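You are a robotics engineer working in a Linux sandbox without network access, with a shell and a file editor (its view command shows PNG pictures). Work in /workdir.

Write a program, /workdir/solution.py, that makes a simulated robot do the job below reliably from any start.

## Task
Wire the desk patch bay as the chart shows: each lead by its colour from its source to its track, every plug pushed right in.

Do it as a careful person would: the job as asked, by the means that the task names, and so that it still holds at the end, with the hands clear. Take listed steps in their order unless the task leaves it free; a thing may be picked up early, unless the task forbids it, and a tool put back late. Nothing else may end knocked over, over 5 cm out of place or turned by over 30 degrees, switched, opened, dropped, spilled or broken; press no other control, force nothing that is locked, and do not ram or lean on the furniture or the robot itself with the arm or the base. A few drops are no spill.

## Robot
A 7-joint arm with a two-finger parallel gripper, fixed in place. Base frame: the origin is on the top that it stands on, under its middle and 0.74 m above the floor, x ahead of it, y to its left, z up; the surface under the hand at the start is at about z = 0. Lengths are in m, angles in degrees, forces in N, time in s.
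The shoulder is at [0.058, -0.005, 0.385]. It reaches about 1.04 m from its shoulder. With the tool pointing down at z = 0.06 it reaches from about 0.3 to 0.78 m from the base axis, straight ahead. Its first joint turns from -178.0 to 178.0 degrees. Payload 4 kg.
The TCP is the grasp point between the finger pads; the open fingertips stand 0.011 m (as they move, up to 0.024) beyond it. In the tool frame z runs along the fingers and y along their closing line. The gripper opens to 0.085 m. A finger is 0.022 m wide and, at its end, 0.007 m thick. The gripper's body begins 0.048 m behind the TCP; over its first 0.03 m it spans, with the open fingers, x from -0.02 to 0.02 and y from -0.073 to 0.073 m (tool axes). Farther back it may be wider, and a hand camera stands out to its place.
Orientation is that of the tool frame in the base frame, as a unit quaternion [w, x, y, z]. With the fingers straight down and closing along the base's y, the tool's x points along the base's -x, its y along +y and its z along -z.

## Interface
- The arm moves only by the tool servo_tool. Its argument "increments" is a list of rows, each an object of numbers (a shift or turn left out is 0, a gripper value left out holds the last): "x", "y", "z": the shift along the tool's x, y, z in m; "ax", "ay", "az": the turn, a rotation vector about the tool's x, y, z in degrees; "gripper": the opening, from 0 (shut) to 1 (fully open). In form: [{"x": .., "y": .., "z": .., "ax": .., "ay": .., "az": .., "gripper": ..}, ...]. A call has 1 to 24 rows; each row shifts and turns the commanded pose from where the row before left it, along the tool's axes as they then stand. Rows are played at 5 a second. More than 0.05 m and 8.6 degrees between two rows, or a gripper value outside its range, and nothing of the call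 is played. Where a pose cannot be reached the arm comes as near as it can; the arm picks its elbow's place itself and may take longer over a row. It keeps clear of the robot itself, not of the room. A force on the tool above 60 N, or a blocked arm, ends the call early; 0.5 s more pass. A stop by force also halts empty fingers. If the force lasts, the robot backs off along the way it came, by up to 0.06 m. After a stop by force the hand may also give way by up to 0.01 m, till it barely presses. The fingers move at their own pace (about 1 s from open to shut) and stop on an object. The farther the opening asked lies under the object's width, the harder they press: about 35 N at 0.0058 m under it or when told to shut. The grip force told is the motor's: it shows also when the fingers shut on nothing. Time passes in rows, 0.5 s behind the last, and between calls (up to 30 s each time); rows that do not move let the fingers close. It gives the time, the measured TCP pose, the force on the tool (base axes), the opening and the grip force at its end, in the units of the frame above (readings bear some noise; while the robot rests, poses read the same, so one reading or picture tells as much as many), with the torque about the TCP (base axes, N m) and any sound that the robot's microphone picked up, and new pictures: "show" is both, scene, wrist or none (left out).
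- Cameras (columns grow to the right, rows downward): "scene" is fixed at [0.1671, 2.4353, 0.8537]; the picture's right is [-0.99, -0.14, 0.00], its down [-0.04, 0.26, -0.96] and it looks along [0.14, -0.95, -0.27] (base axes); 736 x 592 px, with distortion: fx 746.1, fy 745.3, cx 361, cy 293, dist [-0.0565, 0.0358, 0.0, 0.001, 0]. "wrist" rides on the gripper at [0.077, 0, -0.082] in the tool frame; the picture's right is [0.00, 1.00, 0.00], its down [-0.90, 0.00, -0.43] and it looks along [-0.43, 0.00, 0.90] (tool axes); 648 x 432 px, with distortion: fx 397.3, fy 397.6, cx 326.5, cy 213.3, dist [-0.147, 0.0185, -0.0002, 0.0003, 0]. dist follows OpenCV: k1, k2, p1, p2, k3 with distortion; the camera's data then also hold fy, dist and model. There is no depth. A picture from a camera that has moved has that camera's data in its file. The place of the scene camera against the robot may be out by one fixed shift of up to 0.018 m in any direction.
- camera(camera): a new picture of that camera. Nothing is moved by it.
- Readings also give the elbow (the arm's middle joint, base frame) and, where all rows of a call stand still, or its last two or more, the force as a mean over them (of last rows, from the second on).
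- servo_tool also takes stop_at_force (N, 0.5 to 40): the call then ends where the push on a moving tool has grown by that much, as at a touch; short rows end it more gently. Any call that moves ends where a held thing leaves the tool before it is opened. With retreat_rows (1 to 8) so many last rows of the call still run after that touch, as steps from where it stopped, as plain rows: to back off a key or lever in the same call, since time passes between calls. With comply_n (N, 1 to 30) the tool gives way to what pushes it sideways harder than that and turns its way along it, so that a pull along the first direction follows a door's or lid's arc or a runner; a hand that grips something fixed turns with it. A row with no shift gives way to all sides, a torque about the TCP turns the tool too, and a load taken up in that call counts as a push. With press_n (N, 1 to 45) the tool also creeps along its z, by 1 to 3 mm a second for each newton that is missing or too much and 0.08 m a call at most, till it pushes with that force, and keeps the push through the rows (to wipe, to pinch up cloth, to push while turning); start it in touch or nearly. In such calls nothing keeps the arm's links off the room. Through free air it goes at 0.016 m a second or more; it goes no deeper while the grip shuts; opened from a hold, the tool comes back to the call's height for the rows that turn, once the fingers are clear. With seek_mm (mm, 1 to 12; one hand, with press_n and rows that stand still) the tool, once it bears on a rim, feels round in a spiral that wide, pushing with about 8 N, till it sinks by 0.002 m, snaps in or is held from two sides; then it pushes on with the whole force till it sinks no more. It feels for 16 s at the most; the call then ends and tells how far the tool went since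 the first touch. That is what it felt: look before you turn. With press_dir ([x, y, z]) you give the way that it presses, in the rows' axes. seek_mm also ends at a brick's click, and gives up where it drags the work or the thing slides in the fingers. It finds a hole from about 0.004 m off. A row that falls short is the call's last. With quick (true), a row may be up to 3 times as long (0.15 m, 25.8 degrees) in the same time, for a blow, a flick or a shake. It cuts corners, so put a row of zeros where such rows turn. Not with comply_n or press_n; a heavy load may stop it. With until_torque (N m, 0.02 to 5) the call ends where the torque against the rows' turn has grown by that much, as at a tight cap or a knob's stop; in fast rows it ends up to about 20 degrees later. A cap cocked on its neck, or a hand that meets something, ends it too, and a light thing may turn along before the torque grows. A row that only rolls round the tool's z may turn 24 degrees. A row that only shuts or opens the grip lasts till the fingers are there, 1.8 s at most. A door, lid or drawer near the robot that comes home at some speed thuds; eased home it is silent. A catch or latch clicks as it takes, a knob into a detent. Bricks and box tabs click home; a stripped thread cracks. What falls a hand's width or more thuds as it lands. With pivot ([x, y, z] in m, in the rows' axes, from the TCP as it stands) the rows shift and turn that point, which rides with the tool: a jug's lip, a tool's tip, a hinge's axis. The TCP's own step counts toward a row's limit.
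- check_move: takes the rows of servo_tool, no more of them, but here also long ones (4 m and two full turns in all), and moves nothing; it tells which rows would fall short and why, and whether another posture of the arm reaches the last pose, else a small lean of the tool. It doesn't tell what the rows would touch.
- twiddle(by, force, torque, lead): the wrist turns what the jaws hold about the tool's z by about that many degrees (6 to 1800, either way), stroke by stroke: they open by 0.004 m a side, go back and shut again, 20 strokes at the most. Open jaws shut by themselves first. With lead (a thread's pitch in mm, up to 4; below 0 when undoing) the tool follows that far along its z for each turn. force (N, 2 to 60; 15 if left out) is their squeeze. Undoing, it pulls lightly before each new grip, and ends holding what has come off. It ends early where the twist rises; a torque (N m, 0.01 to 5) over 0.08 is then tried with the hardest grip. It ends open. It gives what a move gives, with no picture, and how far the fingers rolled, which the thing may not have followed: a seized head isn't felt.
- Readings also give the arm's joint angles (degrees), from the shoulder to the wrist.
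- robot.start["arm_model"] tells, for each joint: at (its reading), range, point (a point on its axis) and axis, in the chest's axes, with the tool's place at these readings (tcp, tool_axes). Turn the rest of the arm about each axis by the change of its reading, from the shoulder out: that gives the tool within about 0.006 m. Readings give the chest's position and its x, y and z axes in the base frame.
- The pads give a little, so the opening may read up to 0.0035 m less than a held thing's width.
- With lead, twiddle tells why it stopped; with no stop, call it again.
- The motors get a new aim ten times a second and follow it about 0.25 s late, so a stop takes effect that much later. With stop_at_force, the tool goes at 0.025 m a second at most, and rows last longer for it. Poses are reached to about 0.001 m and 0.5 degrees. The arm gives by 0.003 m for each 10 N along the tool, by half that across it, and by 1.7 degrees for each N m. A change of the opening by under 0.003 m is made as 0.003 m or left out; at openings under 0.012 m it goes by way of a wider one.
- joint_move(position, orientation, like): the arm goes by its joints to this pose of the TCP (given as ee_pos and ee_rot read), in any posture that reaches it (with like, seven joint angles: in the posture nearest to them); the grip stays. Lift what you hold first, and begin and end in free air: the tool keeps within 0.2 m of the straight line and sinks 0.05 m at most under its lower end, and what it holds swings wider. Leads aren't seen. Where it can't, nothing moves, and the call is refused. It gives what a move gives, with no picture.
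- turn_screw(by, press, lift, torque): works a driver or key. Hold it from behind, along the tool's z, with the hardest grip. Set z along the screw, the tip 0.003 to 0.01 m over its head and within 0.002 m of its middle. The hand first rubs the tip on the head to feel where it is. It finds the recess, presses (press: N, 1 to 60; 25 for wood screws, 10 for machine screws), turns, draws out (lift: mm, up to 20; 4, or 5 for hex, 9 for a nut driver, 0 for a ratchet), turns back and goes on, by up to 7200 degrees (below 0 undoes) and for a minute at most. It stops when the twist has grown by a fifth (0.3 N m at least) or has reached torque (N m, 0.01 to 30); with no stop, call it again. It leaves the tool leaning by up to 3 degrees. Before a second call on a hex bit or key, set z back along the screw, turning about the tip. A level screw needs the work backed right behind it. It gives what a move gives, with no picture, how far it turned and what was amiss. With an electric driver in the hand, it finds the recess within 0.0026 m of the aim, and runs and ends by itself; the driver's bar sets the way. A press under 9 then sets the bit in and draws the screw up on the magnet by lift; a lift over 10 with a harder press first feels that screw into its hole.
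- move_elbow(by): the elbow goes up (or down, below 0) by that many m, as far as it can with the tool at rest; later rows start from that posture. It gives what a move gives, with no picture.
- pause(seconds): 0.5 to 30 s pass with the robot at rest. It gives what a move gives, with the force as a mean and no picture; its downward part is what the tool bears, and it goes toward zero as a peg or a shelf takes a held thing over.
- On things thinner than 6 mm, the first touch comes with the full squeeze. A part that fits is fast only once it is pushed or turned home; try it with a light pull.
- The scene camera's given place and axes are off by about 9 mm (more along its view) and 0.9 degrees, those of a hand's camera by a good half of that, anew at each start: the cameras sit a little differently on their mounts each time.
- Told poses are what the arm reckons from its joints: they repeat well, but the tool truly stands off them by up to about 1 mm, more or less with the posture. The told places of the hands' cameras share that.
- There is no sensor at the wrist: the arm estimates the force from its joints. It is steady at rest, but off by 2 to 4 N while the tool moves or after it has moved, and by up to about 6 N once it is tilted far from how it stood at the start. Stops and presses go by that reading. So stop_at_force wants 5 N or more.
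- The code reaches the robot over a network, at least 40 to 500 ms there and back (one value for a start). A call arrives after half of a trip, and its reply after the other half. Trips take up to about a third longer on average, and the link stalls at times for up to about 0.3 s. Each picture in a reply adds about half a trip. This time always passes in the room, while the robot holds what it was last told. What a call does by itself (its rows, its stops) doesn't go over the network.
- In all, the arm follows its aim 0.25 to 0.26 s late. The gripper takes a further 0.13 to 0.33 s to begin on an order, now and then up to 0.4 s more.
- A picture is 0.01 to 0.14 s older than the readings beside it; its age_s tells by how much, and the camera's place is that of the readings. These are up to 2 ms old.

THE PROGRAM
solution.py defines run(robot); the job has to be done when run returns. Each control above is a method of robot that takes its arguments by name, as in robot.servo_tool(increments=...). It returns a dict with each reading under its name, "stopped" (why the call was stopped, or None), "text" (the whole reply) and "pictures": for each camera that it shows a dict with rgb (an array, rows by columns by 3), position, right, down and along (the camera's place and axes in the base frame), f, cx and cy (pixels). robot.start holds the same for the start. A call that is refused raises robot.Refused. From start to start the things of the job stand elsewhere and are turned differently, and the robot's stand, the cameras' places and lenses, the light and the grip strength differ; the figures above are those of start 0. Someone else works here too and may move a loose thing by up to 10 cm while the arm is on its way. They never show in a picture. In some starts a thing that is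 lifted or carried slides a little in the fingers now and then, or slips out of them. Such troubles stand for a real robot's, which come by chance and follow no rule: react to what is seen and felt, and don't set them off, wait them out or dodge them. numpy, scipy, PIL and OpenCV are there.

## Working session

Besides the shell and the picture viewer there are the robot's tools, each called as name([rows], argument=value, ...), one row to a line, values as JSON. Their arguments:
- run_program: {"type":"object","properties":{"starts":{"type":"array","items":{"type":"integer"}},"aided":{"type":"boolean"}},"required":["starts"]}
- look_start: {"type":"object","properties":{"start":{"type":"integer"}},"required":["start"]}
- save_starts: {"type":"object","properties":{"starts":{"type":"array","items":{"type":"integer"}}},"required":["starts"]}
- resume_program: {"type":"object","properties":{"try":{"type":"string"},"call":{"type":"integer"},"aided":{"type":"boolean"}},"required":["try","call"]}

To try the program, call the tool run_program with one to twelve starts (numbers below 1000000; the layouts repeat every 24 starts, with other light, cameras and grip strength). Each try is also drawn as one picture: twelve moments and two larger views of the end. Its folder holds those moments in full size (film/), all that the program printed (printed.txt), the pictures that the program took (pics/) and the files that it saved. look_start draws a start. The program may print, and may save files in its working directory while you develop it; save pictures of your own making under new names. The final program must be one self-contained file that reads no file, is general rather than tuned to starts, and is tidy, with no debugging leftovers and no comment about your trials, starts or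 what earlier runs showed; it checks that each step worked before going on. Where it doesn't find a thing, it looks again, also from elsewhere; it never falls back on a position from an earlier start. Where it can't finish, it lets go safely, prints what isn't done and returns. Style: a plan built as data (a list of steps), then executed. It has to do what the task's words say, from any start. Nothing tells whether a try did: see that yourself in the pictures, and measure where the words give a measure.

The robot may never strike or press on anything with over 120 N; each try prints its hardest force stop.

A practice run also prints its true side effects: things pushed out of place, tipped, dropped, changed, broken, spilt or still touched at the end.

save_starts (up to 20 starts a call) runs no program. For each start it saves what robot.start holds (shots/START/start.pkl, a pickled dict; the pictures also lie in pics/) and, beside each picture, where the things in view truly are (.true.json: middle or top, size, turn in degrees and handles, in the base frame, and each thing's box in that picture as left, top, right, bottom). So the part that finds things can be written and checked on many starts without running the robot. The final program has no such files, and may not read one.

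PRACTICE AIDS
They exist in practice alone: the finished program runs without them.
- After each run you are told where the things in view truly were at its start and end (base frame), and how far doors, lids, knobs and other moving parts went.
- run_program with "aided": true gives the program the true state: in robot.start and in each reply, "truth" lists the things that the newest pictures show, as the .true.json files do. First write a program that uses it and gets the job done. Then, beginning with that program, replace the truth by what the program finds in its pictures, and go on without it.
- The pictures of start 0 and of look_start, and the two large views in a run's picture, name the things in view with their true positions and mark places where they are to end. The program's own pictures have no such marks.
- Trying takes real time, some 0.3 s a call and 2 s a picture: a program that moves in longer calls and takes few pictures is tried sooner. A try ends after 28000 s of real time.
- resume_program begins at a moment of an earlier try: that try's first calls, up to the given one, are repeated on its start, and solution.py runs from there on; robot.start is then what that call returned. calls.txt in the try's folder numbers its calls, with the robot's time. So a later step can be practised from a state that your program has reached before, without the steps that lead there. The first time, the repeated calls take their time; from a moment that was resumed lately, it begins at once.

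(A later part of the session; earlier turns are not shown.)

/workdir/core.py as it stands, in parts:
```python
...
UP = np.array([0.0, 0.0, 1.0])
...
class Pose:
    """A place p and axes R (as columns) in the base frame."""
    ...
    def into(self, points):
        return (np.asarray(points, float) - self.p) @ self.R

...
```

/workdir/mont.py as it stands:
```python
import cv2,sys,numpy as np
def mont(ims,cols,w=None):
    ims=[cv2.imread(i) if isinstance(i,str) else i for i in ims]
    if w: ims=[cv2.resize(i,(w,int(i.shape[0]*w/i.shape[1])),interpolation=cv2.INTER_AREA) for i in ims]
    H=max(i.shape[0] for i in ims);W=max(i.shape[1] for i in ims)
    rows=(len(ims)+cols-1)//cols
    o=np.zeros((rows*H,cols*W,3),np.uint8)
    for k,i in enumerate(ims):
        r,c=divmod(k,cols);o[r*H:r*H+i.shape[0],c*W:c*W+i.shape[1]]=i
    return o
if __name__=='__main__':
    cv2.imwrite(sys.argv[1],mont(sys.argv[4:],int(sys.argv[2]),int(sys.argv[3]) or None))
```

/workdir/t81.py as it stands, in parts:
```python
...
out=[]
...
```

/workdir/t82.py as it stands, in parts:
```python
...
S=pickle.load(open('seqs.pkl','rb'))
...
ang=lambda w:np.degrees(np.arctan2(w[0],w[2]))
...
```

```bash
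cd /workdir && timeout 200 python3 t82.py | tail -70; cat dev.py | head -120
```

```text
50 037_start18 green a40 41/40(-0) 43/66(14) h47/43(-1) h45/51(5) seek 0 0.4 [0.052]
53 037_start18 blue a35 36/-144(0) h42/36(-3) h40/42(4) seek 0 26.2 [0.072]
54 037_start18 red a40 41/42(1) 45/46(2) h46/42(-0) h46/50(4) seek 0 0.8 [0.052]
56 037_start18 yellow a40 43/43(0) 45/57(8) h48/47(0) h49/49(0) seek 0 0.6 [0.052]
60 037_start6 red a40 43/40(-1) 43/52(7) h47/45(-1) h43/53(7) h42/45(3) seek 0 11.4 [0.062]
64 037_start6 green a40 42/41(-0) 42/56(9) h46/43(-1) h43/49(4) seek 0 6.4 [0.058]
71 037_start6 white a40 35/33(0) h41/36(-3) h36/46(7) h35/39(2) seek 0 0.0 [0.052]
81 037_start9 blue a40 42/41(1) 42/55(8) h40/43(4) seek 0 -0.4 [0.052]
89 043_start0 red a40 40/41(-0) 41/54(8) h46/41(-3) h46/51(4) h45/51(5) seek 1 -0.2 [0.052]
90 043_start0 red a45 42/40(-0) h44/43(2) h44/46(3) h48/46(2) h47/52(6) seek 0 20.8 [0.072]
95 043_start0 orange a40 41/? 43/? h49/? h49/? h48/? seek 0 -0.2 []
101 043_start13 red a40 42/40(-1) 43/55(8) h43/43(1) h44/45(2) h44/47(4) seek 0 3.2 [0.055]
110 043_start13 white a45 48/46(-1) 49/61(8) h50/50(1) h50/54(4) seek 0 5.2 [0.057]
116 043_start18 green a35 35/35(-0) 37/62(14) h40/37(-2) h38/44(4) h38/40(2) seek 0 -0.2 [0.052]
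119 043_start18 blue a30 31/30(-1) h35/32(-0) h37/36(2) h37/39(3) seek 0 19.2 [0.071]
120 043_start18 red a40 42/42(-1) 32/? h32/? h33/? h49/45(-1) h48/52(3) seek 0 0.2 [0.052]
122 043_start18 yellow a35 36/35(-0) 39/52(8) h43/38(-3) h39/48(6) h37/40(1) h40/38(-2) h40/43(2) seek 0 6.8 [0.058]
130 043_start2 blue a40 39/38(0) 40/53(9) h41/41(1) h42/44(3) h39/46(8) h39/40(3) seek 0 -0.4 [0.052]
136 043_start2 yellow a40 35/33(0) h38/36(-0) h48/39(-7) h42/56(10) h40/46(6) h52/42(-8) h53/63(5) seek 1 6.6 []
139 043_start6 yellow a50 47/45(1) h48/48(2) h48/50(4) seek 0 11.0 [0.063]
143 043_start6 blue a50 43/42(1) h45/43(2) h44/47(4) seek 0 4.4 [0.056]
155 043_start9 green a45 34/37(2) h41/35(-4) h37/47(8) h36/41(4) h36/39(4) seek 0 0.2 [0.052]
156 043_start9 blue a40 42/40(-1) 43/55(8) h43/44(2) h43/47(5) seek 0 0.0 [0.052]
158 043_start9 red a40 42/40(-0) 44/68(16) h45/43(2) h45/49(6) h45/48(5) seek 0 6.0 [0.058]
166 045_start31 blue a40 43/40(-1) 21/63(22) h20/65(27) h21/20(0) h21/22(1) seek 0 0.0 [0.052]
168 045_start31 green a40 41/40(0) 42/55(9) h45/41(-2) h49/51(1) h44/57(10) h46/47(2) h48/51(2) seek 1 10.8 [0.062]
179 045_start41 red a40 43/41(-1) 44/56(9) h45/44(1) h49/48(-0) h46/54(6) seek 1 0.6 [0.052]
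181 045_start41 blue a40 41/40(1) 43/48(5) h44/41(-1) h43/47(4) seek 0 0.2 [0.052]
182 045_start41 blue a50 41/40(-1) h39/41(4) h48/41(-5) h47/54(4) h48/52(3) seek 1 23.8 [0.076]
183 045_start41 blue a30 34/-146(1) h40/34(-5) h35/36(1) h35/35(-0) h35/35(-0) h35/34(-0) seek 0 4.8 [0.056]
189 045_start43 red a45 50/48(-0) 50/63(8) h44/52(6) h49/48(1) h49/50(2) h48/50(3) seek 0 10.6 [0.062]
190 045_start43 red a40 36/34(0) h39/36(1) h39/40(4) h38/41(5) seek 0 20.0 [0.072]
192 045_start43 blue a40 42/-140(-0) 45/-27(-33) h48/40(-3) h47/43(-2) h47/43(-1) seek 0 -0.2 [0.052]
194 045_start43 green a40 42/41(1) 44/56(8) h45/43(0) h45/47(3) h45/47(4) seek 0 0.4 [0.052]
201 045_start43 white a50 48/50(3) 55/65(6) h55/52(-1) h57/57(-1) h55/61(4) seek 0 0.4 [0.052]
203 045_start43 blue a50 44/42(-0) h44/45(1) h46/46(2) h47/49(4) seek 0 0.0 [0.052]
207 045_start45 white a40 42/40(-0) 48/56(8) h47/42(-3) h46/51(4) seek 0 0.0 [0.052]
212 045_start45 blue a35 34/33(-0) 43/54(7) h46/42(-3) h45/50(3) h42/48(4) seek 0 0.6 [0.052]
213 045_start45 blue a40 34/32(-0) h39/34(-1) h38/42(5) h38/42(5) seek 0 21.4 [0.072]
220 045_start46 yellow a45 44/43(-0) 54/64(6) h56/53(-3) h56/59(1) seek 1 5.2 [0.057]
222 045_start46 red a40 42/41(0) 43/55(8) h47/43(-3) h43/53(6) h47/45(-2) h44/54(6) h48/45(-2) h46/55(5) seek 0 10.6 [0.062]
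225 045_start46 blue a50 47/46(-0) h48/49(3) h48/49(3) h48/51(4) seek 0 0.0 [0.052]
227 045_start46 green a40 37/36(0) h44/39(-3) h42/47(4) h42/44(2) seek 0 0.4 [0.052]
239 045_start47 blue a50 43/37(-4) h40/43(5) h46/41(-1) h47/47(2) h47/47(2) seek 0 0.2 [0.052]
242 045_start47 orange a40 43/? 45/? h59/? h54/? h47/? h47/? h47/? seek 0 10.8 []
248 048_start41 red a45 47/45(-1) 48/60(9) h52/49(-3) h49/58(7) h51/51(-1) h51/57(3) seek 1 0.4 [0.052]
251 048_start41 blue a60 54/52(-1) h55/54(1) h56/56(-1) h54/60(5) h55/55(0) seek 0 4.8 [0.056]
255 048_start43 red a40 41/41(1) 43/55(9) h45/45(2) h46/45(2) h51/47(-1) h49/57(6) seek 1 0.4 [0.053]
257 048_start43 blue a40 41/41(1) 50/70(13) h52/49(-0) h53/55(2) h53/56(3) seek 0 -0.6 [0.052]
260 048_start45 white a60 57/53(-2) h59/59(-0) h58/63(4) seek 1 -0.2 [0.052]
263 048_start45 green a40 43/41(-1) 42/55(8) h51/45(-5) h49/57(5) h49/54(4) h49/53(3) seek 0 4.4 [0.056]
271 049_start48 yellow a50 51/? 56/? h56/? h58/? seek 0 10.2 []
272 049_start48 yellow a40 36/? h35/? h39/? h35/? h41/? h36/? h40/? h36/? h43/? h36/? seek 0 
273 049_start48 yellow a30 44/? h46/? h48/? h50/? seek 1 18.8 []
279 049_start48 green a45 46/? 52/? h53/? h53/? h52/? seek 0 0.2 []
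283 049_start48 white a30 38/? 22/? h22/? h22/? h22/? seek 0 0.0 []
288 049_start49 orange a40 39/? h37/? h23/? h23/? seek 1 ? []
289 049_start49 orange a45 40/? h46/? h46/? h47/? seek 0 0.4 []
292 049_start49 blue a40 43/? 43/? h42/? h48/? h46/? h44/? seek 0 0.0 []
302 049_start50 green a40 42/? 41/? h58/? h57/? h56/? seek 0 4.0 []
308 049_start50 yellow a40 35/? 36/? h39/? h42/? h42/? seek 0 10.4 []
312 049_start51 orange a40 41/? 43/? h48/? h45/? h43/? seek 0 0.2 []
339 049_start53 red a35 36/? h51/? h44/? h42/? h42/? seek 0 11.0 []
342 049_start53 green a40 42/? 42/? h46/? h47/? h48/? seek 0 -0.2 []
345 049_start53 orange a55 59/? h58/? h54/? h63/? h64/? h64/? seek 0 -0.2 []
310 [[  2.5172  80.2376 195.4664]
 [  1.1292  13.6883  33.6863]]
452 [[ 1.6401  5.118  12.1552]
 [ 1.5183  4.209   9.5182]]
317
from core import *
import pickle,glob,os,time
from mont import mont
np.set_printoptions(precision=4,suppress=True,linewidth=170)
def lastrun(k=-1): return sorted(glob.glob('/workdir/runs/*/'))[k]
def startof(d): return int(d.rstrip('/').split('start')[-1].split('_')[0])
def load(d,err=None):
    n=startof(d);s=pickle.load(open(f'/workdir/shots/{n if os.path.exists(f"/workdir/shots/{n}") else n%24}/start.pkl','rb'))
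    class R: start=s
    arm=Arm(R);V=[]
    for x in pickle.load(open(d+'views.pkl','rb')):
        v=View.__new__(View);v.lens=arm.lens;v.told=Pose(*x['told']);v.tool=Pose(*x['tool']);v.gap=x['gap'];v.image=x['rgb'] if 'rgb' in x else cv2.imdecode(np.frombuffer(x['png'],np.uint8),1);v.grey=v.rgb.mean(2);v.layers={};V.append(v)
    return arm,V
def tri(vs,px):
    A=np.zeros((3,3));b=np.zeros(3)
    for v,p in zip(vs,px):
        r=unit(v.rays(np.array(p,float)));M=np.eye(3)-np.outer(r,r);A+=M;b+=M@v.camera.p
    return np.linalg.solve(A,b)
def bgr(v): return v.rgb[...,::-1].astype(np.uint8).copy()
def world(d,first=3):
    """rebuilds calibration, sight, planner from a run's views"""
    arm,V=load(d)
    import re
    L=open(d+'log.txt').read()
    idx=lambda name:int(re.search(r'view (\d+)',L[L.index('> '+name):]).group(1))
    a,b=idx('measure_the_bay'),idx('survey_the_table')
    fr=[f for f in map(find_bay,V[:a]) if f][0]
    fr=facing_front(calibrate(arm.lens,V[:a],fr)[0],V[:a])
    ch=find_chart(V[a-1],fr)
    if not ch or not read_chart(V[a-1],ch[1],table_grey(V[:a],fr)): fr=Pose(fr.p,turn(UP,180)@fr.R);ch=find_chart(V[a-1],fr);print('flipped',d)
    grey=table_grey(V[:a],fr)
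    fr,n=calibrate(arm.lens,V[a:b],fr)
    room=Room(arm);room.solids.update(chart_solids(ch[0]));room.add_bay(fr)
    sight=Sight(fr,room,grey);room.front=-fr.R[:,1]
    return arm,V,room,sight,Planner(room,sight)
def lastof(s,pre=''): return sorted(glob.glob(f'/workdir/runs/{pre}*_start{s}/'))[-1]
def state(d,n):
    arm,V,room,sight,pl=world(d)
    S=pickle.load(open(d+'state%d.pkl'%n,'rb'))
    arm.pose=Pose(*S['pose']);arm.gap=S['gap'];arm.angles=S['angles'];room.pegs.update(S['pegs']);room.tethers=S['tethers'];room.cords=S['cords'];pl.taken=S['taken']
    return arm,V[:S['nviews']],room,sight,pl,S
def layout(s):
    b,c,e=pickle.load(open('/workdir/lay24.pkl','rb'))[s]
    class R: start=pickle.load(open(f'/workdir/shots/{s}/start.pkl','rb'))
    arm=Arm(R);arm.lens.error=Pose(*e);arm.gap=OPEN;room=Room(arm);room.solids.update(chart_solids(Pose(*c)));room.add_bay(Pose(*b))
    sight=Sight(Pose(*b),room,np.ones(3,np.float32));pl=Planner(room,sight);pl.taken=np.zeros((300,300),bool)
    W={'red':[2,0],'orange':[3,5],'yellow':[0,1],'green':[4,2],'blue':[1,3],'white':[5,4]}
    E=sorted((tuple(sorted(zip((TRACK,SOURCE),w),key=pl.nearness,reverse=True)) for w in W.values()),key=lambda e:pl.nearness(e[0]))
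    return arm,room,sight,pl,E
def name(pl,e): return 'TS'[e[0]]+str(e[1] if pl.side>0 else 5-e[1])
import json
def fromfiles(run,s):
    """arm, views by call number, room, sight, planner from a run without trace"""
    d=f'/workdir/runs/{run}_start{s}/pics/';st=pickle.load(open(f'/workdir/shots/{s%24}/start.pkl','rb'))
    class R: start=st
    arm=Arm(R)
    j=json.load(open(d+'000_wrist.json'));j['rgb']=np.zeros((432,648,3));told=arm.lens.told_mount;arm.lens=Lens(j,arm.pose);arm.lens.told_mount=told
    def view(n,gap=OPEN):
        j=json.load(open(d+'%03d_wrist.json'%n));j['rgb']=cv2.imread(d+'%03d_wrist.png'%n)[...,::-1]
        return View(arm.lens,j,Lens.told(j)@told.inverse(),gap)
    ns=sorted(int(os.path.basename(f).split('_')[0]) for f in glob.glob(d+'*_wrist.png'))[1:]
    V=[view(n) for n in ns[:12]]
    fr=[f for f in map(find_bay,V[:3]) if f][0];fr=facing_front(calibrate(arm.lens,V[:2],fr)[0],V[:2])
    for a in range(2,6):
        ch=find_chart(V[a],fr)
        if ch: break
    grey=table_grey(V[:a+1],fr);fr,n=calibrate(arm.lens,V[a+1:a+7],fr)
    room=Room(arm);room.solids.update(chart_solids(ch[0]));room.add_bay(fr);sight=Sight(fr,room,grey)
    return arm,view,ns,room,sight,Planner(room,sight)
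def drawplug(im,v,p,k,col=(0,255,0)):
    ac=unit(np.cross(p.way,p.middle-v.camera.p))
    for a,b,r in ((-BARREL,TIP-SHAFT,PLUG_RADIUS),(TIP-SHAFT,TIP,SHAFT_RADIUS)):
        cv2.polylines(im,[np.int32(v.pixels(np.array([p.at(a)+ac*r,p.at(b)+ac*r,p.at(b)-ac*r,p.at(a)-ac*r]))*k)],True,col,1)
```

```bash
cd /workdir && cat src/h_plan*
```

```text
# ---------------------------------------------------------------- grips and carries

OPEN = 0.028
RELEASE = 0.024
HOVER = 0.012
# By the row of a lead's first socket: the sense in which its cable has to curl so that its arch
# keeps off the sockets that are still to be filled.
CURL = {TRACK: 1, SOURCE: -1}
# By that sense: how far out and how askew the other plug comes to lie, and in which directions.
REST = {1: (0.235, -18.0), -1: (0.215, 25.0)}
REST_WAYS = {1: (245, 235, 255, 265, 275, 225), -1: (278, 268, 288, 258)}
# How it may lie off that: round the first plug, and turned by its springy cable.
REST_SPREAD = ((-10, 15), (0, 0), (0, 25), (10, 15))
LEAN = 45.0
PLUG_ANGLES = (30, 35, 40, 45, 50, 55, 60)
# Ways to carry a tethered plug: with the hand tilted or upright, and with the wrist first bent
# over the other way or not. That frees it where it would else run into the end of its range.
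STYLES = ((False, False), (False, True), (True, False), (True, True))


def plug_bite(height):
    """How far the pads reach past a plug's axis: to the ground if that is near."""
    return max(height - 0.0006, 0.0057) if height < 0.014 else 0.008


class Grip:
    """A tool pose that pinches a plug or a piece of cable, and what it costs."""

    def __init__(self, plug, side, angle, bite, flip=False, reach=0.0):
        """The hand comes from `side`, at `angle` to the plug, and reaches `bite` past its axis.

        A piece of cable is given as a plug too, with how far along the cable it is as `reach`.
        """
        sin, cos = np.sin(np.radians(angle)), np.cos(np.radians(angle))
        R = axes(plug.way * cos - side * sin, plug.way * sin + side * cos)
        corner = np.array([-PAD_HALF * np.sign(cos), 0.0, PAD_END])
        p = plug.at(-0.005 * np.sign(cos)) - side * bite - R @ corner
        self.pose = Pose(p, R * [-1, -1, 1] if flip else R)
        self.plug, self.side, self.angle, self.bite, self.flip = plug, side, angle, bite, flip
        self.held = plug.moved(self.pose.inverse())
        self.reach, self.radius = reach, CABLE_RADIUS if reach else PLUG_RADIUS
        self.cost, self.skew, self.to_plugs = 0.0, 0, None

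    @property
    def before(self):
        return self.pose + (self.side * 0.04 - self.pose.R[:, 2] * 0.03)

    @property
    def lifted(self):
        return self.pose + UP * 0.06

    @property
    def drop_height(self):
        """How high the held thing's middle is let go, with all of it just over the table."""
        return max(self.radius, self.bite) + 0.003 + TIP * abs(self.plug.way[2])

    def fitted(self, plug):
        """The same grip for a corrected plug."""
        plug = plug.skewed(self.skew)
        side = UP if plug.middle[2] < 0.014 else self.side
        side = unit(side - plug.way * (side @ plug.way))
        bite = plug_bite(plug.middle[2]) if plug.middle[2] < 0.02 else self.bite
        grip = Grip(plug, side, self.angle, bite, self.flip)
        grip.skew = self.skew
        return grip


def held_at(angle):
    """A plug in the tool's frame, as a grip at this angle takes it off the table."""
    return Grip(Plug(UP, heading(0.0)), UP, angle, plug_bite(PLUG_RADIUS)).held


def upright(held, facing, tip, lean=0.0, toward=None):
    """The tool's pose that holds a plug straight down, the fingers leaning toward `facing`.

    With lean, the plug's boot is tipped that way or `toward`, so that the cable hangs on that side.
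    """
    R = (turn(np.cross(UP, facing if toward is None else toward), lean) @ axes(-UP, -facing)
         @ axes(held.way, np.array([1.0, 0.0, -1.0])).T)
    return Pose(tip - R @ held.at(TIP), R)


def wrapping(facing, way):
    """The cost of a cable that leaves the hand this way: behind the fingers it winds round them."""
    return (np.maximum(between(facing, way) - 60, 0) / 30) ** 2


class Planner:
    """Chooses grips and paths.

    Its directions are in degrees round the bay: 0 is the end where the robot stands, 90 the back.
    """

    CELL = 0.005

    def __init__(self, room, sight):
        self.room, self.sight = room, sight
        self.joints, self.bay = room.arm.joints, sight.bay
        self.side = np.sign(self.bay.into(self.joints.shoulder)[0])
        self.known, self.shunned, self.tried_rests, self.tried_entries = {}, [], [], []
        self.taken = None

    def way(self, degrees):
        return (heading(degrees) * [self.side, 1, 1]) @ self.bay.R.T

    def spot(self, x, y):
        """The place on the table that is x toward the robot's end and y toward the back."""
        return flat(self.bay.p) + np.multiply.outer(x, self.way(0.0)) + np.multiply.outer(y, self.way(90.0))

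    def mouth(self, socket):
        return self.bay.out(SOCKETS[socket])

    def nearness(self, socket):
        return self.side * socket[1], socket[0] == TRACK

    def curl(self, strand):
        """The sense in which a plug's cable curls, or 0 if it hardly does."""
        bearings = bearing(np.array([piece.way for piece in strand[6:] if piece.score > 0.5]).reshape(-1, 3))
        turned = self.side * wrap(np.diff(bearings)).sum()
        return int(-np.sign(turned)) * (abs(turned) > 60)

    def map_table(self, views, but):
        ticks = np.arange(-0.75, 0.75, self.CELL)
        self.taken = ~self.sight.bare(views, level_grid(self.bay, ticks, ticks, 0.002 - BAY_HEIGHT), but)

    def clutter(self, points):
        """Whether anything but bare table is under these points."""
        cells = np.clip(np.rint((self.bay.into(points) + 0.75) / self.CELL), 0, len(self.taken) - 1)
        return self.taken[cells[..., 1].astype(int), cells[..., 0].astype(int)] | (
            PLATE.distance(flat(points) + UP * 0.08) < 0.03)

    def strip(self, start, way, length, width):
        """The share of a strip of the table that is not bare."""
        return self.clutter(level_grid(Pose(start, axes(UP, way)), np.arange(0.0, length, 0.007),
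                                       np.arange(-width / 2, width / 2, 0.007))).mean()

    def crowding(self, p, R, gap, margin, but=None):
        """By pose: a cost for what is near the hand, and 100 or more for what is in its way."""
        room = self.room
        fingers, body = room.clearance(p, R, gap)
        pegs = room.distances(p, R, gap, [v for k, v in room.pegs.items() if k != but]).min(1) - PLUG_RADIUS
        return (100.0 * ((fingers < margin) | (body < min(10 * margin, 0.008)) | (pegs < min(10 * margin, 0.003)))
                + ramp(body, 0.03, 0.008) + ramp(pegs, 0.012, 0.003) + room.brush(p, R, gap))

    def priced(self, grips, gap, views):
        """The grips that can be taken, the cheapest first."""
        if not grips:
            return []
        p, R = stacked([grip.pose for grip in grips])
        before = stacked([grip.before for grip in grips])[0]
        cost = np.maximum(self.joints.strain(p, R), self.joints.strain(before, R)) + [g.cost for g in grips]
        keep = np.argsort(cost)[:min(np.sum(cost < 100), 400)]
        if not len(keep):
            return []
        grips, p, R, before, cost = [grips[k] for k in keep], p[keep], R[keep], before[keep], cost[keep]
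        cost += self.crowding(p, R, gap, 0.0003) + self.crowding(before, R, gap, 0.003) / 2
        tips = np.array([[(x, side * (gap / 2 + y), PAD_END) for x in (-PAD_HALF, 0.0, PAD_HALF)
                          for y in np.arange(-0.004, 0.0081, 0.002)] for side in (-1, 1)])
        tips = tips @ R.transpose(0, 2, 1)[:, None] + p[:, None, None]
        cost += 100.0 * (tips[..., 2].min((1, 2)) < -0.0015)
        if views:
            low = tips[..., 2] < 0.012
            bare = np.any([self.sight.bare([view], flat(tips) + UP * 0.002) for view in views], 0)
            cost += 8 * ramp(np.max(np.sum(low & ~bare, 2) / (low.sum(2) + 0.1), 1), 0.0, 0.25)
        tethers = self.room.distances(p, R, gap, self.room.tethers.values())
        cost += np.sqrt(ramp(tethers, 0.004, -0.006).sum(1) + 1) - 1
        for failed in self.shunned:
            near = np.linalg.norm([grip.plug.middle - failed.plug.middle for grip in grips], axis=1) < 0.012
            cost += near * (2.5 + 2.0 * (R[:, :, 2] @ failed.pose.R[:, 2] > 0.9))
        for grip, value in zip(grips, cost):
            grip.cost = value
        return sorted((grip for grip in grips if grip.cost < 50), key=lambda grip: grip.cost)

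    def around(self, plug, angles, flips, reach=0.0):
        """Yields grips from above on a plug, or on a piece of cable so far along it."""
        height = plug.middle[2] - self.sight.ground(plug.middle)
        bite = min(height + 0.001, 0.012) if reach else plug_bite(height)
        rolls = (0,) if height < 0.014 else range(-180, 180, 20)
        skews = np.arange(-2, 3) * (18 if reach else 13) if height < 0.014 else (0,)
        for roll, skew, angle, flip in itertools.product(rolls, skews, angles, flips):
            part = plug.skewed(skew)
            grip = Grip(part, turn(part.way, roll) @ axes(part.way, UP + 1e-3)[:, 0], angle, bite, flip, reach)
            grip.skew, grip.cost = skew, (skew / (36 if reach else 18)) ** 2 + 0.7 * flip * (angle > 90)
            if grip.pose.R[2, 2] < -0.3:
                yield grip

    def plug_grips(self, plug, views):
        """Grips by which a plug can be put into a socket, the cheapest first."""
        grips = list(self.around(plug, PLUG_ANGLES, (False,)))
        for grip in grips:
            grip.cost += abs(grip.angle - 40) / 30 + max(grip.angle - 50, 0) / 3
        return self.priced(grips, OPEN, views)

    def any_grips(self, plugs, strands, views, tethered=False):
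        """Grips that are good enough to move a lead: on a plug from any side, or on the cable.

        The cable is best taken near a loose plug, or at its middle if both plugs are loose.
        """
        angles, flips = range(30, 151, 15), (False, True)
        on_plugs = [grip for plug in plugs for grip in self.around(plug, angles, flips)]
        on_cable, count = [], 15 if tethered else 17
        for plug, strand in zip(plugs, strands):
            for piece, reach in zip(strand[2:count:2], ALONG_CABLE[2::2]):
                near = tethered or reach < 0.1
                off = abs(reach - 0.05) + 0.04 * (not tethered) if near else abs(reach - 0.18)
                for grip in self.around(piece, angles, flips, reach) if piece.score > 1.5 else ():
                    grip.cost += 1.5 + abs(grip.angle - 90) / 35 + 15 * off
                    grip.to_plugs = flat(np.mean([end.middle for end in ([plug] if near else plugs)], 0) - piece.middle)
                    on_cable.append(grip)
        grips = self.priced(on_plugs, OPEN, views) + self.priced(on_cable, OPEN, views)
        return sorted(grips, key=lambda grip: grip.cost)

    def entries(self, socket, held, margin=0.001):
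        """By direction that the fingers face: the cost of holding a plug over a socket."""
        facings = np.arange(0, 360, 5)
        p, R = stacked([upright(held, facing, self.mouth(socket)) for facing in self.way(facings)])
        cost = np.maximum(self.joints.strain(p - UP * SHAFT, R), self.joints.strain(p + UP * 0.06, R))
        cost += self.crowding(p - UP * SHAFT, R, RELEASE, margin, socket)
        cost += np.mean([self.crowding(p + UP * rise, R, RELEASE, margin, socket) for rise in (0.0, 0.04)], 0)
        sight_lines = np.linspace(self.mouth(socket) + UP * 0.01, p + R @ self.room.arm.lens.mount.p, 20)
        pegs = [peg for other, peg in self.room.pegs.items() if other != socket]
        for weight, things in ((1.2, self.room.cords.values()), (1.8, pegs)):
            cost += weight * ramp(nearest(sight_lines, things).min(0), 0.016, 0.008)
        for facing in (facing for tried, facing in self.tried_entries if tried == socket):
            cost += 2.5 * ramp(between(self.way(facings), facing), 35, 10)
        return dict(zip(facings.tolist(), cost))

    def refaced(self, socket, held, facing):
        """The direction near facing that suits a plug as it truly lies between the pads, or None."""
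        cost, degrees = min((cost + (between(self.way(degrees), facing) / 10) ** 2, degrees)
                            for degrees, cost in self.entries(socket, held, 0.0001).items())
        return self.way(degrees) if cost < 45 else None

    def recalled(self, work, *details):
        """The result of some work, kept until the room changes."""
        if (work, details) not in self.known:
            self.known[work, details] = work(*details)
        return self.known[work, details]

    def usual_entries(self, socket, angle):
        return self.entries(socket, held_at(angle))

    def carry_cost(self, held, path):
        """The cost of what is near the hand and its plug on a path, and of the arm's strain."""
        p, R = stacked(along_path(path, 0.03, 15))
        plug = held.at(np.linspace(0.0, TIP, 4)) @ R.transpose(0, 2, 1) + p[:, None]
        near = nearest(plug, self.room.cords.values()).min(1)
        return (self.crowding(p, R, 2 * PLUG_RADIUS, 0.003).max() + self.joints.strain(p, R).max()
                + ramp(near, 0.02, 0.005).sum() / 2)

    # ---- a lead's first plug

    def rest(self, socket, curl, degrees, reach=0.0):
        """A lead's second plug as it waits on the table, in this direction from the first.

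        With reach, it is the piece of its cable that is so far along.
        """
        out, skew = REST[curl]
        rise = 0.45 * max(reach - 0.03, 0.0)
        return Plug(flat(self.mouth(socket)) + self.way(degrees) * (out - 0.65 * reach) + UP * (PLUG_RADIUS + rise),
                    self.way(degrees + skew * (1 - 4 * reach)) - UP * min(10 * rise, 0.3))

    def patch(self, socket, curl, degrees):
        """Points on the table that should be bare for a plug to wait there."""
        rest = self.rest(socket, curl, degrees)
        return level_grid(Pose(flat(rest.middle), axes(UP, rest.way)), np.arange(-0.05, 0.07, 0.004),
                          np.arange(-0.044, 0.045, 0.004), CABLE_RADIUS)

    def second_cost(self, ends, curl, degrees, sprung):
        rest = self.rest(ends[0], curl, degrees)
        plans = self.to_second(Plug(rest.middle, turn(UP, -self.side * curl * sprung) @ rest.way), (), ends, 1)
        return min([plan[0] for plan in plans] + [35.0])

    def rest_costs(self, ends):
        """By (curl, direction) of a rest: the cost of going on from there, where the plug may lie a little off.

        The last lead may curl either way.
        """
        usual, last = CURL[ends[0][0]], len(self.room.pegs) >= 10
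        return {(curl, degrees): ((degrees - REST_WAYS[curl][0]) / 25) ** 2 + 2.0 * (curl != usual) + np.mean(
            [self.recalled(self.second_cost, ends, curl, degrees + off, sprung) for off, sprung in REST_SPREAD])
            for curl in (usual, -usual)[:1 + last] for degrees in REST_WAYS[curl]}

    def curls(self, ends):
        """The senses in which a lead may curl, the better one first."""
        rests = self.rest_costs(ends)
        good = [rest for rest in sorted(rests, key=rests.get) if rests[rest] < min(rests.values()) + 6]
        return list(dict.fromkeys(curl for curl, _ in good))

    def first_choices(self, ends, curl, entries):
        """(cost, direction of the rest, direction that the fingers face) for a lead's first plug."""
        rests, ahead = self.rest_costs(ends), 17.5 - 7.5 * curl
        least = min(rests.values())
        return [min(((rests[curl, degrees] - least) / 2 + cost + (wrap(facing + ahead - degrees) / 35) ** 2,
                     degrees, facing) for facing, cost in entries.items()) for degrees in REST_WAYS[curl]]

    def laying(self, held, socket, curl, degrees, facing):
        """(cost, path) that draw the dangling plug along the table to its rest, and end over the socket."""
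        mouth = self.mouth(socket)
        degrees += 4.0 + 18.0 * curl
        for start, rise in itertools.product((0, 1, 2), (0.0, 0.035)):
            first = degrees + curl * (90 + 10 * curl - 25 * start)
            toward = degrees + curl * (135 + 10 * curl - 8 * start)
            out = self.way(degrees) * (0.3 - 0.01 * curl) - self.way(toward - 73 * curl) * 0.083
            # Each stop: the shares of the way in and of the hand's turn, the height and the lean.
            stops = ((-0.25, 0.0, 0.32, LEAN), (-0.25, 0.0, 0.27, LEAN), (0.0, 0.0, 0.09, LEAN),
                     (0.45, 0.4, 0.075 + rise, 40), (0.9, 1.0, 0.06 + rise, 24))
            path = [upright(held, self.way(first + (facing - first) * turned), flat(mouth) + out * (1 - part) + UP * z,
                            lean, self.way(toward + (facing - toward) * turned)) for part, turned, z, lean in stops]
            yield (0.4 * start + 20 * rise,
                   self.room.eased(path[:3]) + path[3:] + [upright(held, self.way(facing), mouth + UP * HOVER)])

    def to_first(self, ends, curl, angle, held=None, count=1):
        """So many (cost, rest, facing, path) for a lead's first plug, the cheapest first."""
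        socket, plans = ends[0], []
        entries = self.entries(socket, held) if held else self.recalled(self.usual_entries, socket, angle)
        held = held or held_at(angle)
        for cost, degrees, facing in self.first_choices(ends, curl, entries):
            cost += 30 * self.clutter(self.patch(socket, curl, degrees)).mean()
            for extra, path in self.laying(held, socket, curl, degrees, facing):
                plans.append((cost + extra + self.carry_cost(held, path[:-1]), self.rest(socket, curl, degrees),
                              self.way(facing), path))
        plans.sort(key=lambda plan: plan[0])
        feasible = (plan for plan in plans if plan[0] < 50 and self.joints.manage(plan[3]))
        return list(itertools.islice(feasible, count))

    # ---- a lead's second plug

    def descent(self, held, mouth, facing, top, aside, lean):
        """From the carrying height down beside a socket, and in from the side as the plug comes upright."""
        beside = mouth - facing * aside
        return [*self.room.eased([upright(held, facing, flat(beside) + UP * top, lean),
                                  upright(held, facing, flat(beside) + UP * min(top - 0.02, 0.12), lean / 3)]),
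                upright(held, facing, beside + UP * (HOVER + 0.008), aside * 200),
                upright(held, facing, mouth + UP * HOVER)]

    def orbits(self, start, goal, anchor, height, style, reach=0.0):
        """(cost, path) that take a tethered plug round its anchor toward goal; see STYLES.

        The cost is mostly that of the twist that this puts into the cable.
        """
        anchor, (tilted, bent_over) = flat(self.mouth(anchor)), style
        first, last = flat(start.p) - anchor, flat(goal.p) - anchor
        height = min(height, 0.32 - reach)
        widest = min(np.interp(height, (0.14, 0.26), (0.2, 0.12)), np.sqrt((0.28 - reach) ** 2 - (height - 0.09) ** 2))
        radii = (min(np.linalg.norm(first), widest), widest * 0.8, min(np.linalg.norm(last), widest))
        yaw = bearing(start.R[:, 1]) + 90
        turned = wrap(bearing(goal.R[:, 1]) + 90 - bearing(last) - yaw + bearing(first))
        swing, shares = wrap(bearing(last) - bearing(first)), np.arange(6) / 6
        for swing in [swing] + [swing - 360 * np.sign(swing)] * bool(abs(swing) > 120):
            places = anchor + heading(bearing(first) + swing * shares) * np.interp(shares, (0, 0.4, 1), radii)[:, None]
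            places[:, 2] = np.maximum(height - 0.04 * (shares == 0), start.p[2])
            lift, skip = [start + (UP * 0.04 - unit(first) * 0.01)], 0
            if bent_over:
                skip = 1 + np.sum(np.linalg.norm(flat(places[:2] - self.joints.shoulder), axis=1) < 0.36)
                lift += [Pose(places[skip - 1], start.R), *self.joints.bent_over(Pose(places[skip - 1], start.R))]
            path = []
            for t, place in zip(shares[skip:], places[skip:]):
                down = unit(lift[-1].R[:, 2] * (1 - t) + goal.R[:, 2] * t) if tilted else -UP
                path.append(Pose(place, turn(np.cross(down, UP), between(down, -UP))
                                 @ axes(-UP, heading(yaw + (swing + turned) * t))))
            yield ((turned - swing) / 120) ** 2 + 0.5 * tilted + 0.5 * bent_over, lift + self.room.eased(path)

    def crossings(self, grip, ends, facing):
        """Yields (cost, path) that take a tethered plug over the cables to its socket, the best first."""
        for style in STYLES:
            options = []
            for top, aside in itertools.product((0.1, 0.135, 0.17, 0.205), (0.04, 0.01)):
                lean = max(grip.angle - 35, 10) if style[0] else LEAN
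                descent = self.descent(grip.held, self.mouth(ends[1]), facing, top, aside, lean)
                for cost, path in self.orbits(grip.pose, descent[0], ends[0], top + 0.045, style):
                    cost += self.carry_cost(grip.held, path + descent[:3]) + 8 * top - 20 * aside
                    options.append((cost, path + descent))
            yield from (option for option in sorted(options, key=lambda option: option[0])[:2] if option[0] < 50)

    def to_second(self, plug, views, ends, count=5):
        """(cost, grip, facing, path) for a lead's second plug, the cheapest first."""
        first, second = ends
        home = self.mouth(first) - self.mouth(second)
        inward = self.way(90.0 if second[0] == TRACK else 270.0)
        pairs = []
        for grip in self.plug_grips(plug, views):
            entries = [(cost + wrapping(self.way(degrees), home) + between(self.way(degrees), inward) / 45, degrees)
                       for degrees, cost in self.recalled(self.usual_entries, second, grip.angle).items()]
            grip.cost += wrapping(np.cross(UP, grip.pose.R[:, 1]), flat(plug.middle - self.mouth(first)))
            pairs += [(grip.cost + cost, grip, self.way(degrees))
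                      for cost, degrees in sorted(entries)[:7:3] if cost < 30]
        plans = []
        for cost, grip, facing in sorted(pairs, key=lambda pair: pair[0])[:4 + 4 * count]:
            options = []
            for extra, path in self.crossings(grip, ends, facing):
                whole = [grip.before, grip.pose, *path]
                if self.joints.manage(whole):
                    easy = self.joints.manage(whole, COMFORT)
                    options.append((cost + extra + 6 * (not easy), grip, facing, path))
                    if easy:
                        break
            plans += sorted(options, key=lambda plan: plan[0])[:1]
            if len(plans) == count:
                break
        return sorted(plans, key=lambda plan: plan[0])

    def returns(self, start, grip, ends):
        """Paths that lay a tethered plug at a rest, the cheapest first."""
        anchor, options, rests = ends[0], [], self.rest_costs(ends)
        for (curl, degrees), there in rests.items():
            rest = self.rest(anchor, curl, degrees, grip.reach)
            laid = Grip(rest, axes(rest.way, UP)[:, 0], grip.angle, 0.0, grip.flip).pose + UP * 0.002
            above = laid + (UP * 0.05 - flat(rest.way) * 0.02)
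            there += 5 * sum(np.linalg.norm(laid.p - place) < 0.03 for place in self.tried_rests) - min(rests.values())
            for height, style in itertools.product((0.12, 0.17, 0.23), STYLES[:3]):
                for cost, path in self.orbits(start, laid, anchor, height, style, grip.reach):
                    path += [above, laid]
                    options.append((there + cost / 3 + self.carry_cost(grip.held, path) + 4 * height, path))
        return [path for cost, path in sorted(options, key=lambda option: option[0]) if cost < 70]

    # ---- a whole lead

    def lanes(self, grip, aside=False):
        """Paths that set a gripped lead down as it lay, where a plug is then easily taken.

        With aside, it has to be off the part of the table where second plugs wait.
        """
        ahead, span = (grip.to_plugs, np.linalg.norm(grip.to_plugs)) if grip.reach else (grip.plug.way, 0.0)
        ends = self.spot(*np.meshgrid(np.arange(-0.48, 0.49, 0.04), np.arange(-0.32, 0.17, 0.03))).reshape(-1, 3)
        ends = ends[~self.clutter(ends[:, None] + 0.05 * heading(np.arange(0.0, 360.0, 30.0))).any(1)]
        front = Box((-0.21, -0.33, -0.1), (0.16, -0.1, 0.1), Pose(self.spot(0, 0), self.bay.R * [self.side, 1, 1]))
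        lanes = []
        for way in self.way(np.arange(0.0, 360.0, 15.0)):
            spin = turn(UP, bearing(way) - bearing(ahead))
            laid = Pose(spin @ (grip.pose.p - grip.plug.middle) + UP * grip.drop_height - way * span,
                        spin @ grip.pose.R)
            down = [laid + (way * max(span, 0.13) + UP * z) for z in (0.35, 0.3 - span / 2)] + [laid]
            later = [Grip(Plug(UP * PLUG_RADIUS, turn(UP, skew) @ way), UP, 40, 0.0057) for skew in (-20, 20)]
            poses = down + [grip.pose for grip in later] + [grip.before for grip in later]
            strain = np.max([self.joints.strain(ends + q.p, np.tile(q.R, (len(ends), 1, 1))) for q in poses], 0)
            for end, cost in zip(ends[strain < 4], strain[strain < 4]):
                cost += 30 * self.strip(end + way * 0.07, -way, 0.27, 0.13) + between(way, self.way(210.0)) / 60
                cost += np.linalg.norm(end - self.spot(-0.1, -0.23)) / 0.2
                cost += aside * 60 * ramp(front.distance(end - np.outer((-0.05, 0.06, 0.17), way)), 0.04, -0.06).mean()
                lanes.append((cost, [pose + end for pose in poses]))
        lanes = [(cost + self.crowding(*stacked(poses), OPEN, 0.0003).max(), poses[:3])
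                 for cost, poses in sorted(lanes, key=lambda lane: lane[0])[:150]]
        return [path for cost, path in sorted(lanes, key=lambda lane: lane[0]) if cost < 50]
```

```bash
cd /workdir && cat > t83.py <<'EOF'
from t82 import *
for i in (60,71,130,136,155,222,166,168):
    s=S[i];print(i,s['run'],s['seek'],s['end'])
    for it in s['items']:
        tool=Pose(*it['tool']);c=tool.out(it['mid']+it['way']*.012)
        T=[t for t in it['truth'] if np.linalg.norm(c-t['centre'])<.015]
        if not T: print('  none');continue
        t=T[0];down=-UP@tool.R
        print('  ',it['hover'],it['after'],'set %.1f lat %.1f'%(ang(down),np.degrees(down[1])),'est %.1f'%ang(it['way']),'tilt',t['tilt'],'yaw',t['yaw'],'centre',1000*tool.into(t['centre']),'estc',1000*(it['mid']+it['way']*.012))
print(S[60]['items'][0].keys(),S[60]['items'][0]['truth'][0])
EOF
timeout 100 python3 t83.py; cat t81.py
```

```text
60 037_start6 0 11.4 [0.062]
   False 0 set -49.6 lat -0.0 est 43.2 tilt 90 yaw 147.0 centre [ 4.7937 -0.3519 35.6803] estc [ 3.5342 -0.03   36.0556]
   False 0 set -3.5 lat 27.9 est 42.6 tilt 52 yaw 112.0 centre [ 4.4868 -0.2107 35.9272] estc [ 3.3671  0.6676 36.5462]
   True 0 set 43.1 lat 0.0 est 47.4 tilt 2 yaw -34.0 centre [ 4.6031 -0.5714 35.4328] estc [ 4.7814 -0.7799 35.9965]
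   True 0 set 47.3 lat 0.2 est 43.0 tilt 6 yaw -35.0 centre [ 4.1671 -0.0233 35.4472] estc [ 4.1825 -0.7967 36.5714]
   True 0 set 43.1 lat -0.4 est 42.2 tilt 2 yaw -34.0 centre [ 4.9939  0.0294 35.5864] estc [ 4.1369 -0.7388 36.8401]
71 037_start6 0 0.0 [0.052]
   False 0 set -41.3 lat -0.1 est 34.8 tilt 75 yaw 175.0 centre [ 4.8117  0.7307 34.2882] estc [ 3.5314  0.867  34.5043]
   True 0 set 34.8 lat 0.2 est 41.3 tilt 1 yaw 44.0 centre [ 5.4488 -0.1935 33.599 ] estc [ 5.5523  0.3357 35.0377]
   True 0 set 41.1 lat 0.5 est 36.2 tilt 7 yaw 44.0 centre [ 5.2971 -0.231  34.3869] estc [ 5.0727  0.0024 34.5568]
   True 0 set 36.5 lat 1.1 est 34.7 tilt 3 yaw 44.0 centre [ 4.8327 -0.1082 33.7574] estc [ 5.5709  0.3738 33.992 ]
130 043_start2 0 -0.4 [0.052]
   False 0 set -49.9 lat 0.1 est 39.1 tilt 88 yaw 50.0 centre [ 4.0511  0.7134 33.0908] estc [ 3.5931  0.7089 33.9908]
   False 0 set 3.8 lat -29.2 est 39.8 tilt 45 yaw 38.0 centre [ 4.3913 -0.0415 33.2114] estc [ 3.8242  0.5363 33.8571]
   True 0 set 39.1 lat -0.7 est 41.2 tilt 2 yaw 180.0 centre [ 3.964   0.389  33.7595] estc [ 2.3323  0.6546 34.0649]
   True 0 set 41.3 lat 0.6 est 42.4 tilt 3 yaw -180.0 centre [ 3.7789 -0.2437 33.2688] estc [ 2.2137  0.5051 34.2585]
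   True 0 set 42.5 lat 1.0 est 38.8 tilt 4 yaw -180.0 centre [ 4.4466  0.2764 33.7464] estc [ 1.9093  0.8396 34.9833]
   True 0 set 38.9 lat 0.2 est 38.7 tilt 1 yaw -180.0 centre [ 3.6565 -0.6085 33.8103] estc [ 1.5293  0.7039 34.6471]
136 043_start2 1 6.6 []
   False 0 set -36.0 lat 0.3 est 34.7 tilt 70 yaw -26.0 centre [ 6.2759  0.6814 32.8379] estc [ 5.2026 -0.0247 33.5817]
   True 0 set 34.7 lat 0.5 est 37.9 tilt 2 yaw 90.0 centre [ 6.7028  0.6504 33.1751] estc [ 5.6676  1.4466 33.3721]
   True 0 set 38.2 lat 0.9 est 48.1 tilt 1 yaw 91.0 centre [ 5.8147  0.3722 32.8491] estc [ 6.7659  1.073  32.4384]
   True 0 set 48.0 lat 0.2 est 41.9 tilt 11 yaw 91.0 centre [ 6.7159 -0.3005 33.5144] estc [ 5.2349  1.162  34.1144]
   True 0 set 42.0 lat 0.1 est 39.9 tilt 5 yaw 91.0 centre [ 6.4539  0.8033 32.825 ] estc [ 5.0315  1.32   34.0433]
   True 0 set 39.9 lat 1.0 est 52.0 tilt 3 yaw 91.0 centre [ 5.7064  0.2321 32.9157] estc [ 6.9113  1.0497 31.8921]
   True 0 set 51.8 lat 0.4 est 52.6 tilt 15 yaw 92.0 centre [ 6.4924  0.1335 32.8227] estc [ 7.5154  1.4592 32.0373]
155 043_start9 0 0.2 [0.052]
   False 0 set -35.7 lat -19.1 est 33.9 tilt 70 yaw -61.0 centre [ 7.9892  0.0731 29.9299] estc [ 8.3513 -0.6493 30.1063]
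   True 0 set 33.8 lat -0.2 est 40.7 tilt 1 yaw -29.0 centre [ 8.2833 -0.476  30.1899] estc [ 8.3046 -0.9666 30.6484]
   True 0 set 40.7 lat -0.8 est 36.7 tilt 7 yaw -29.0 centre [ 8.526  -0.5141 29.8594] estc [ 7.3544 -0.8922 30.8891]
   True 0 set 36.9 lat -0.2 est 36.4 tilt 4 yaw -29.0 centre [ 8.2953 -0.3321 29.906 ] estc [ 7.4138 -0.6623 30.9087]
   True 0 set 36.5 lat 0.1 est 36.1 tilt 3 yaw -29.0 centre [ 8.4981 -0.1552 29.7896] estc [ 7.6116 -0.8601 30.9306]
222 045_start46 0 10.6 [0.062]
   False 0 set -49.1 lat -0.3 est 42.1 tilt 90 yaw 174.0 centre [ 5.845  -0.1544 35.7798] estc [ 4.0273 -0.8168 35.1794]
   False 0 set 6.8 lat 28.1 est 42.9 tilt 45 yaw 108.0 centre [ 5.5236 -0.9889 36.0774] estc [ 3.9352  0.4896 35.7985]
   True 0 set 42.1 lat -0.9 est 47.2 tilt 1 yaw -39.0 centre [ 5.3538 -0.0928 35.7344] estc [ 5.8161  0.3383 35.6126]
   True 0 set 47.2 lat -0.3 est 43.3 tilt 6 yaw -39.0 centre [ 5.1599 -0.6548 36.2396] estc [ 5.1997  0.1686 35.667 ]
   True 0 set 43.4 lat -0.5 est 47.4 tilt 2 yaw -39.0 centre [ 4.9573 -0.5011 35.2008] estc [ 5.9239  0.1297 35.0047]
   True 0 set 47.5 lat -0.1 est 43.7 tilt 6 yaw -39.0 centre [ 5.5416 -0.4244 36.1404] estc [ 5.4711  0.0543 35.6875]
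   True 0 set 43.5 lat -0.8 est 47.8 tilt 2 yaw -39.0 centre [ 5.2496  0.1803 35.4112] estc [ 6.2027  0.3269 35.2536]
   True 0 set 47.9 lat 0.2 est 46.4 tilt 7 yaw -39.0 centre [ 5.6584 -0.2916 35.3337] estc [ 5.7007 -0.1936 35.4749]
166 045_start31 0 0.0 [0.052]
   False 0 set -49.9 lat -0.1 est 42.6 tilt 90 yaw -105.0 centre [ 2.9307 -0.3936 33.4297] estc [ 3.4504 -0.8027 34.6172]
   False 0 set 16.8 lat -35.9 est 20.6 tilt 39 yaw -15.0 centre [-2.0123 -0.1574 36.5468] estc [-1.6799  0.3684 37.461 ]
   True 0 set 42.7 lat 0.0 est 20.2 tilt 22 yaw 40.0 centre [-1.9227  0.4707 36.612 ] estc [-2.5438  1.0971 37.4543]
   True 0 set 20.4 lat -0.2 est 21.3 tilt 0 yaw 40.0 centre [-2.1344  0.0865 36.4193] estc [-2.8047  1.344  37.6519]
   True 0 set 21.2 lat 0.5 est 21.5 tilt 1 yaw 40.0 centre [-2.4701  0.6881 36.6783] estc [-2.8873  1.5599 37.8965]
168 045_start31 1 10.8 [0.062]
   False 0 set -49.6 lat 0.1 est 41.0 tilt 90 yaw -143.0 centre [ 6.8362 -0.6449 35.0741] estc [ 7.043  -1.5411 36.0527]
   False 0 set 5.9 lat 28.3 est 42.1 tilt 45 yaw 141.0 centre [ 6.38    0.2441 35.7554] estc [ 5.1959 -0.2463 36.7287]
   True 0 set 41.0 lat -0.7 est 45.4 tilt 0 yaw 0.0 centre [ 6.3935 -0.2571 35.6684] estc [ 6.4936  0.7415 36.9006]
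   True 0 set 45.5 lat 0.8 est 48.6 tilt 5 yaw 0.0 centre [ 6.3325  0.0743 35.7982] estc [ 7.1118  0.7072 36.2625]
   True 0 set 48.6 lat 0.6 est 43.7 tilt 8 yaw 0.0 centre [ 6.8746 -0.0084 36.0576] estc [ 6.0772  0.6496 37.1957]
   True 0 set 43.7 lat -0.1 est 45.5 tilt 3 yaw 0.0 centre [ 6.6075  0.4295 35.1648] estc [ 6.5541  0.8886 36.562 ]
   True 0 set 45.6 lat 0.6 est 48.0 tilt 5 yaw 0.0 centre [ 6.5884  0.1998 35.5724] estc [ 7.0809  0.946  36.2957]
dict_keys(['n', 'hover', 'colour', 'mid', 'way', 'truth', 'tool', 'cam', 'lens', 'crop', 'after']) {'name': 'red plug', 'centre': [0.626, 0.119, 0.065], 'size': [0.013, 0.013, 0.073], 'yaw': 147.0, 'tilt': 90, 'foot_top_z': [0.058, 0.072]}
# collects sequences of in-hand pictures (crop, lens data, truth) from the traced runs
from dev import *
import re,sys
out=[]
for d in sorted(glob.glob('/workdir/runs/0[34]*_start*/')):
    if int(d.split('/')[3][:3])<36 or not os.path.exists(d+'cords.pkl'): continue
    try: arm,V,room,sight,pl=world(d)
    except Exception as e: print('skip',d,repr(e)[:60]);continue
    H=pickle.load(open(d+'cords.pkl','rb'))[1];L=open(d+'log.txt').read().split('\n');k=0;seq=None;ins=False
    for l in L:
        if '> take' in l:
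            m=re.search(r' a(\d+)',l);seq=dict(run=d.split('/')[3],angle=int(m[1]),items=[],seek=0,end='');out.append(seq);ins=False
        elif seq is None: continue
        elif '> insert' in l: ins=True
        elif ' in hand ' in l and k<len(H):
            n,c,mid,way,T=H[k];k+=1;v=V[n]
            seq['items'].append(dict(n=n,hover=ins,colour=c,mid=mid,way=way,truth=T,tool=(v.tool.p,v.tool.R),cam=(v.camera.p,v.camera.R),lens=(v.lens.focal,v.lens.centre,v.lens.dist),crop=v.image[110:,220:440].copy(),after=seq['seek']))
        elif ins and 'pressed (10,)' in l: seq['seek']+=1
        elif ins and ' proud ' in l: seq['end']=l.split('proud')[1].strip();seq=None
    del V;print(d,len(out),flush=True)
pickle.dump([s for s in out if s['items']],open('seqs.pkl','wb'))
```

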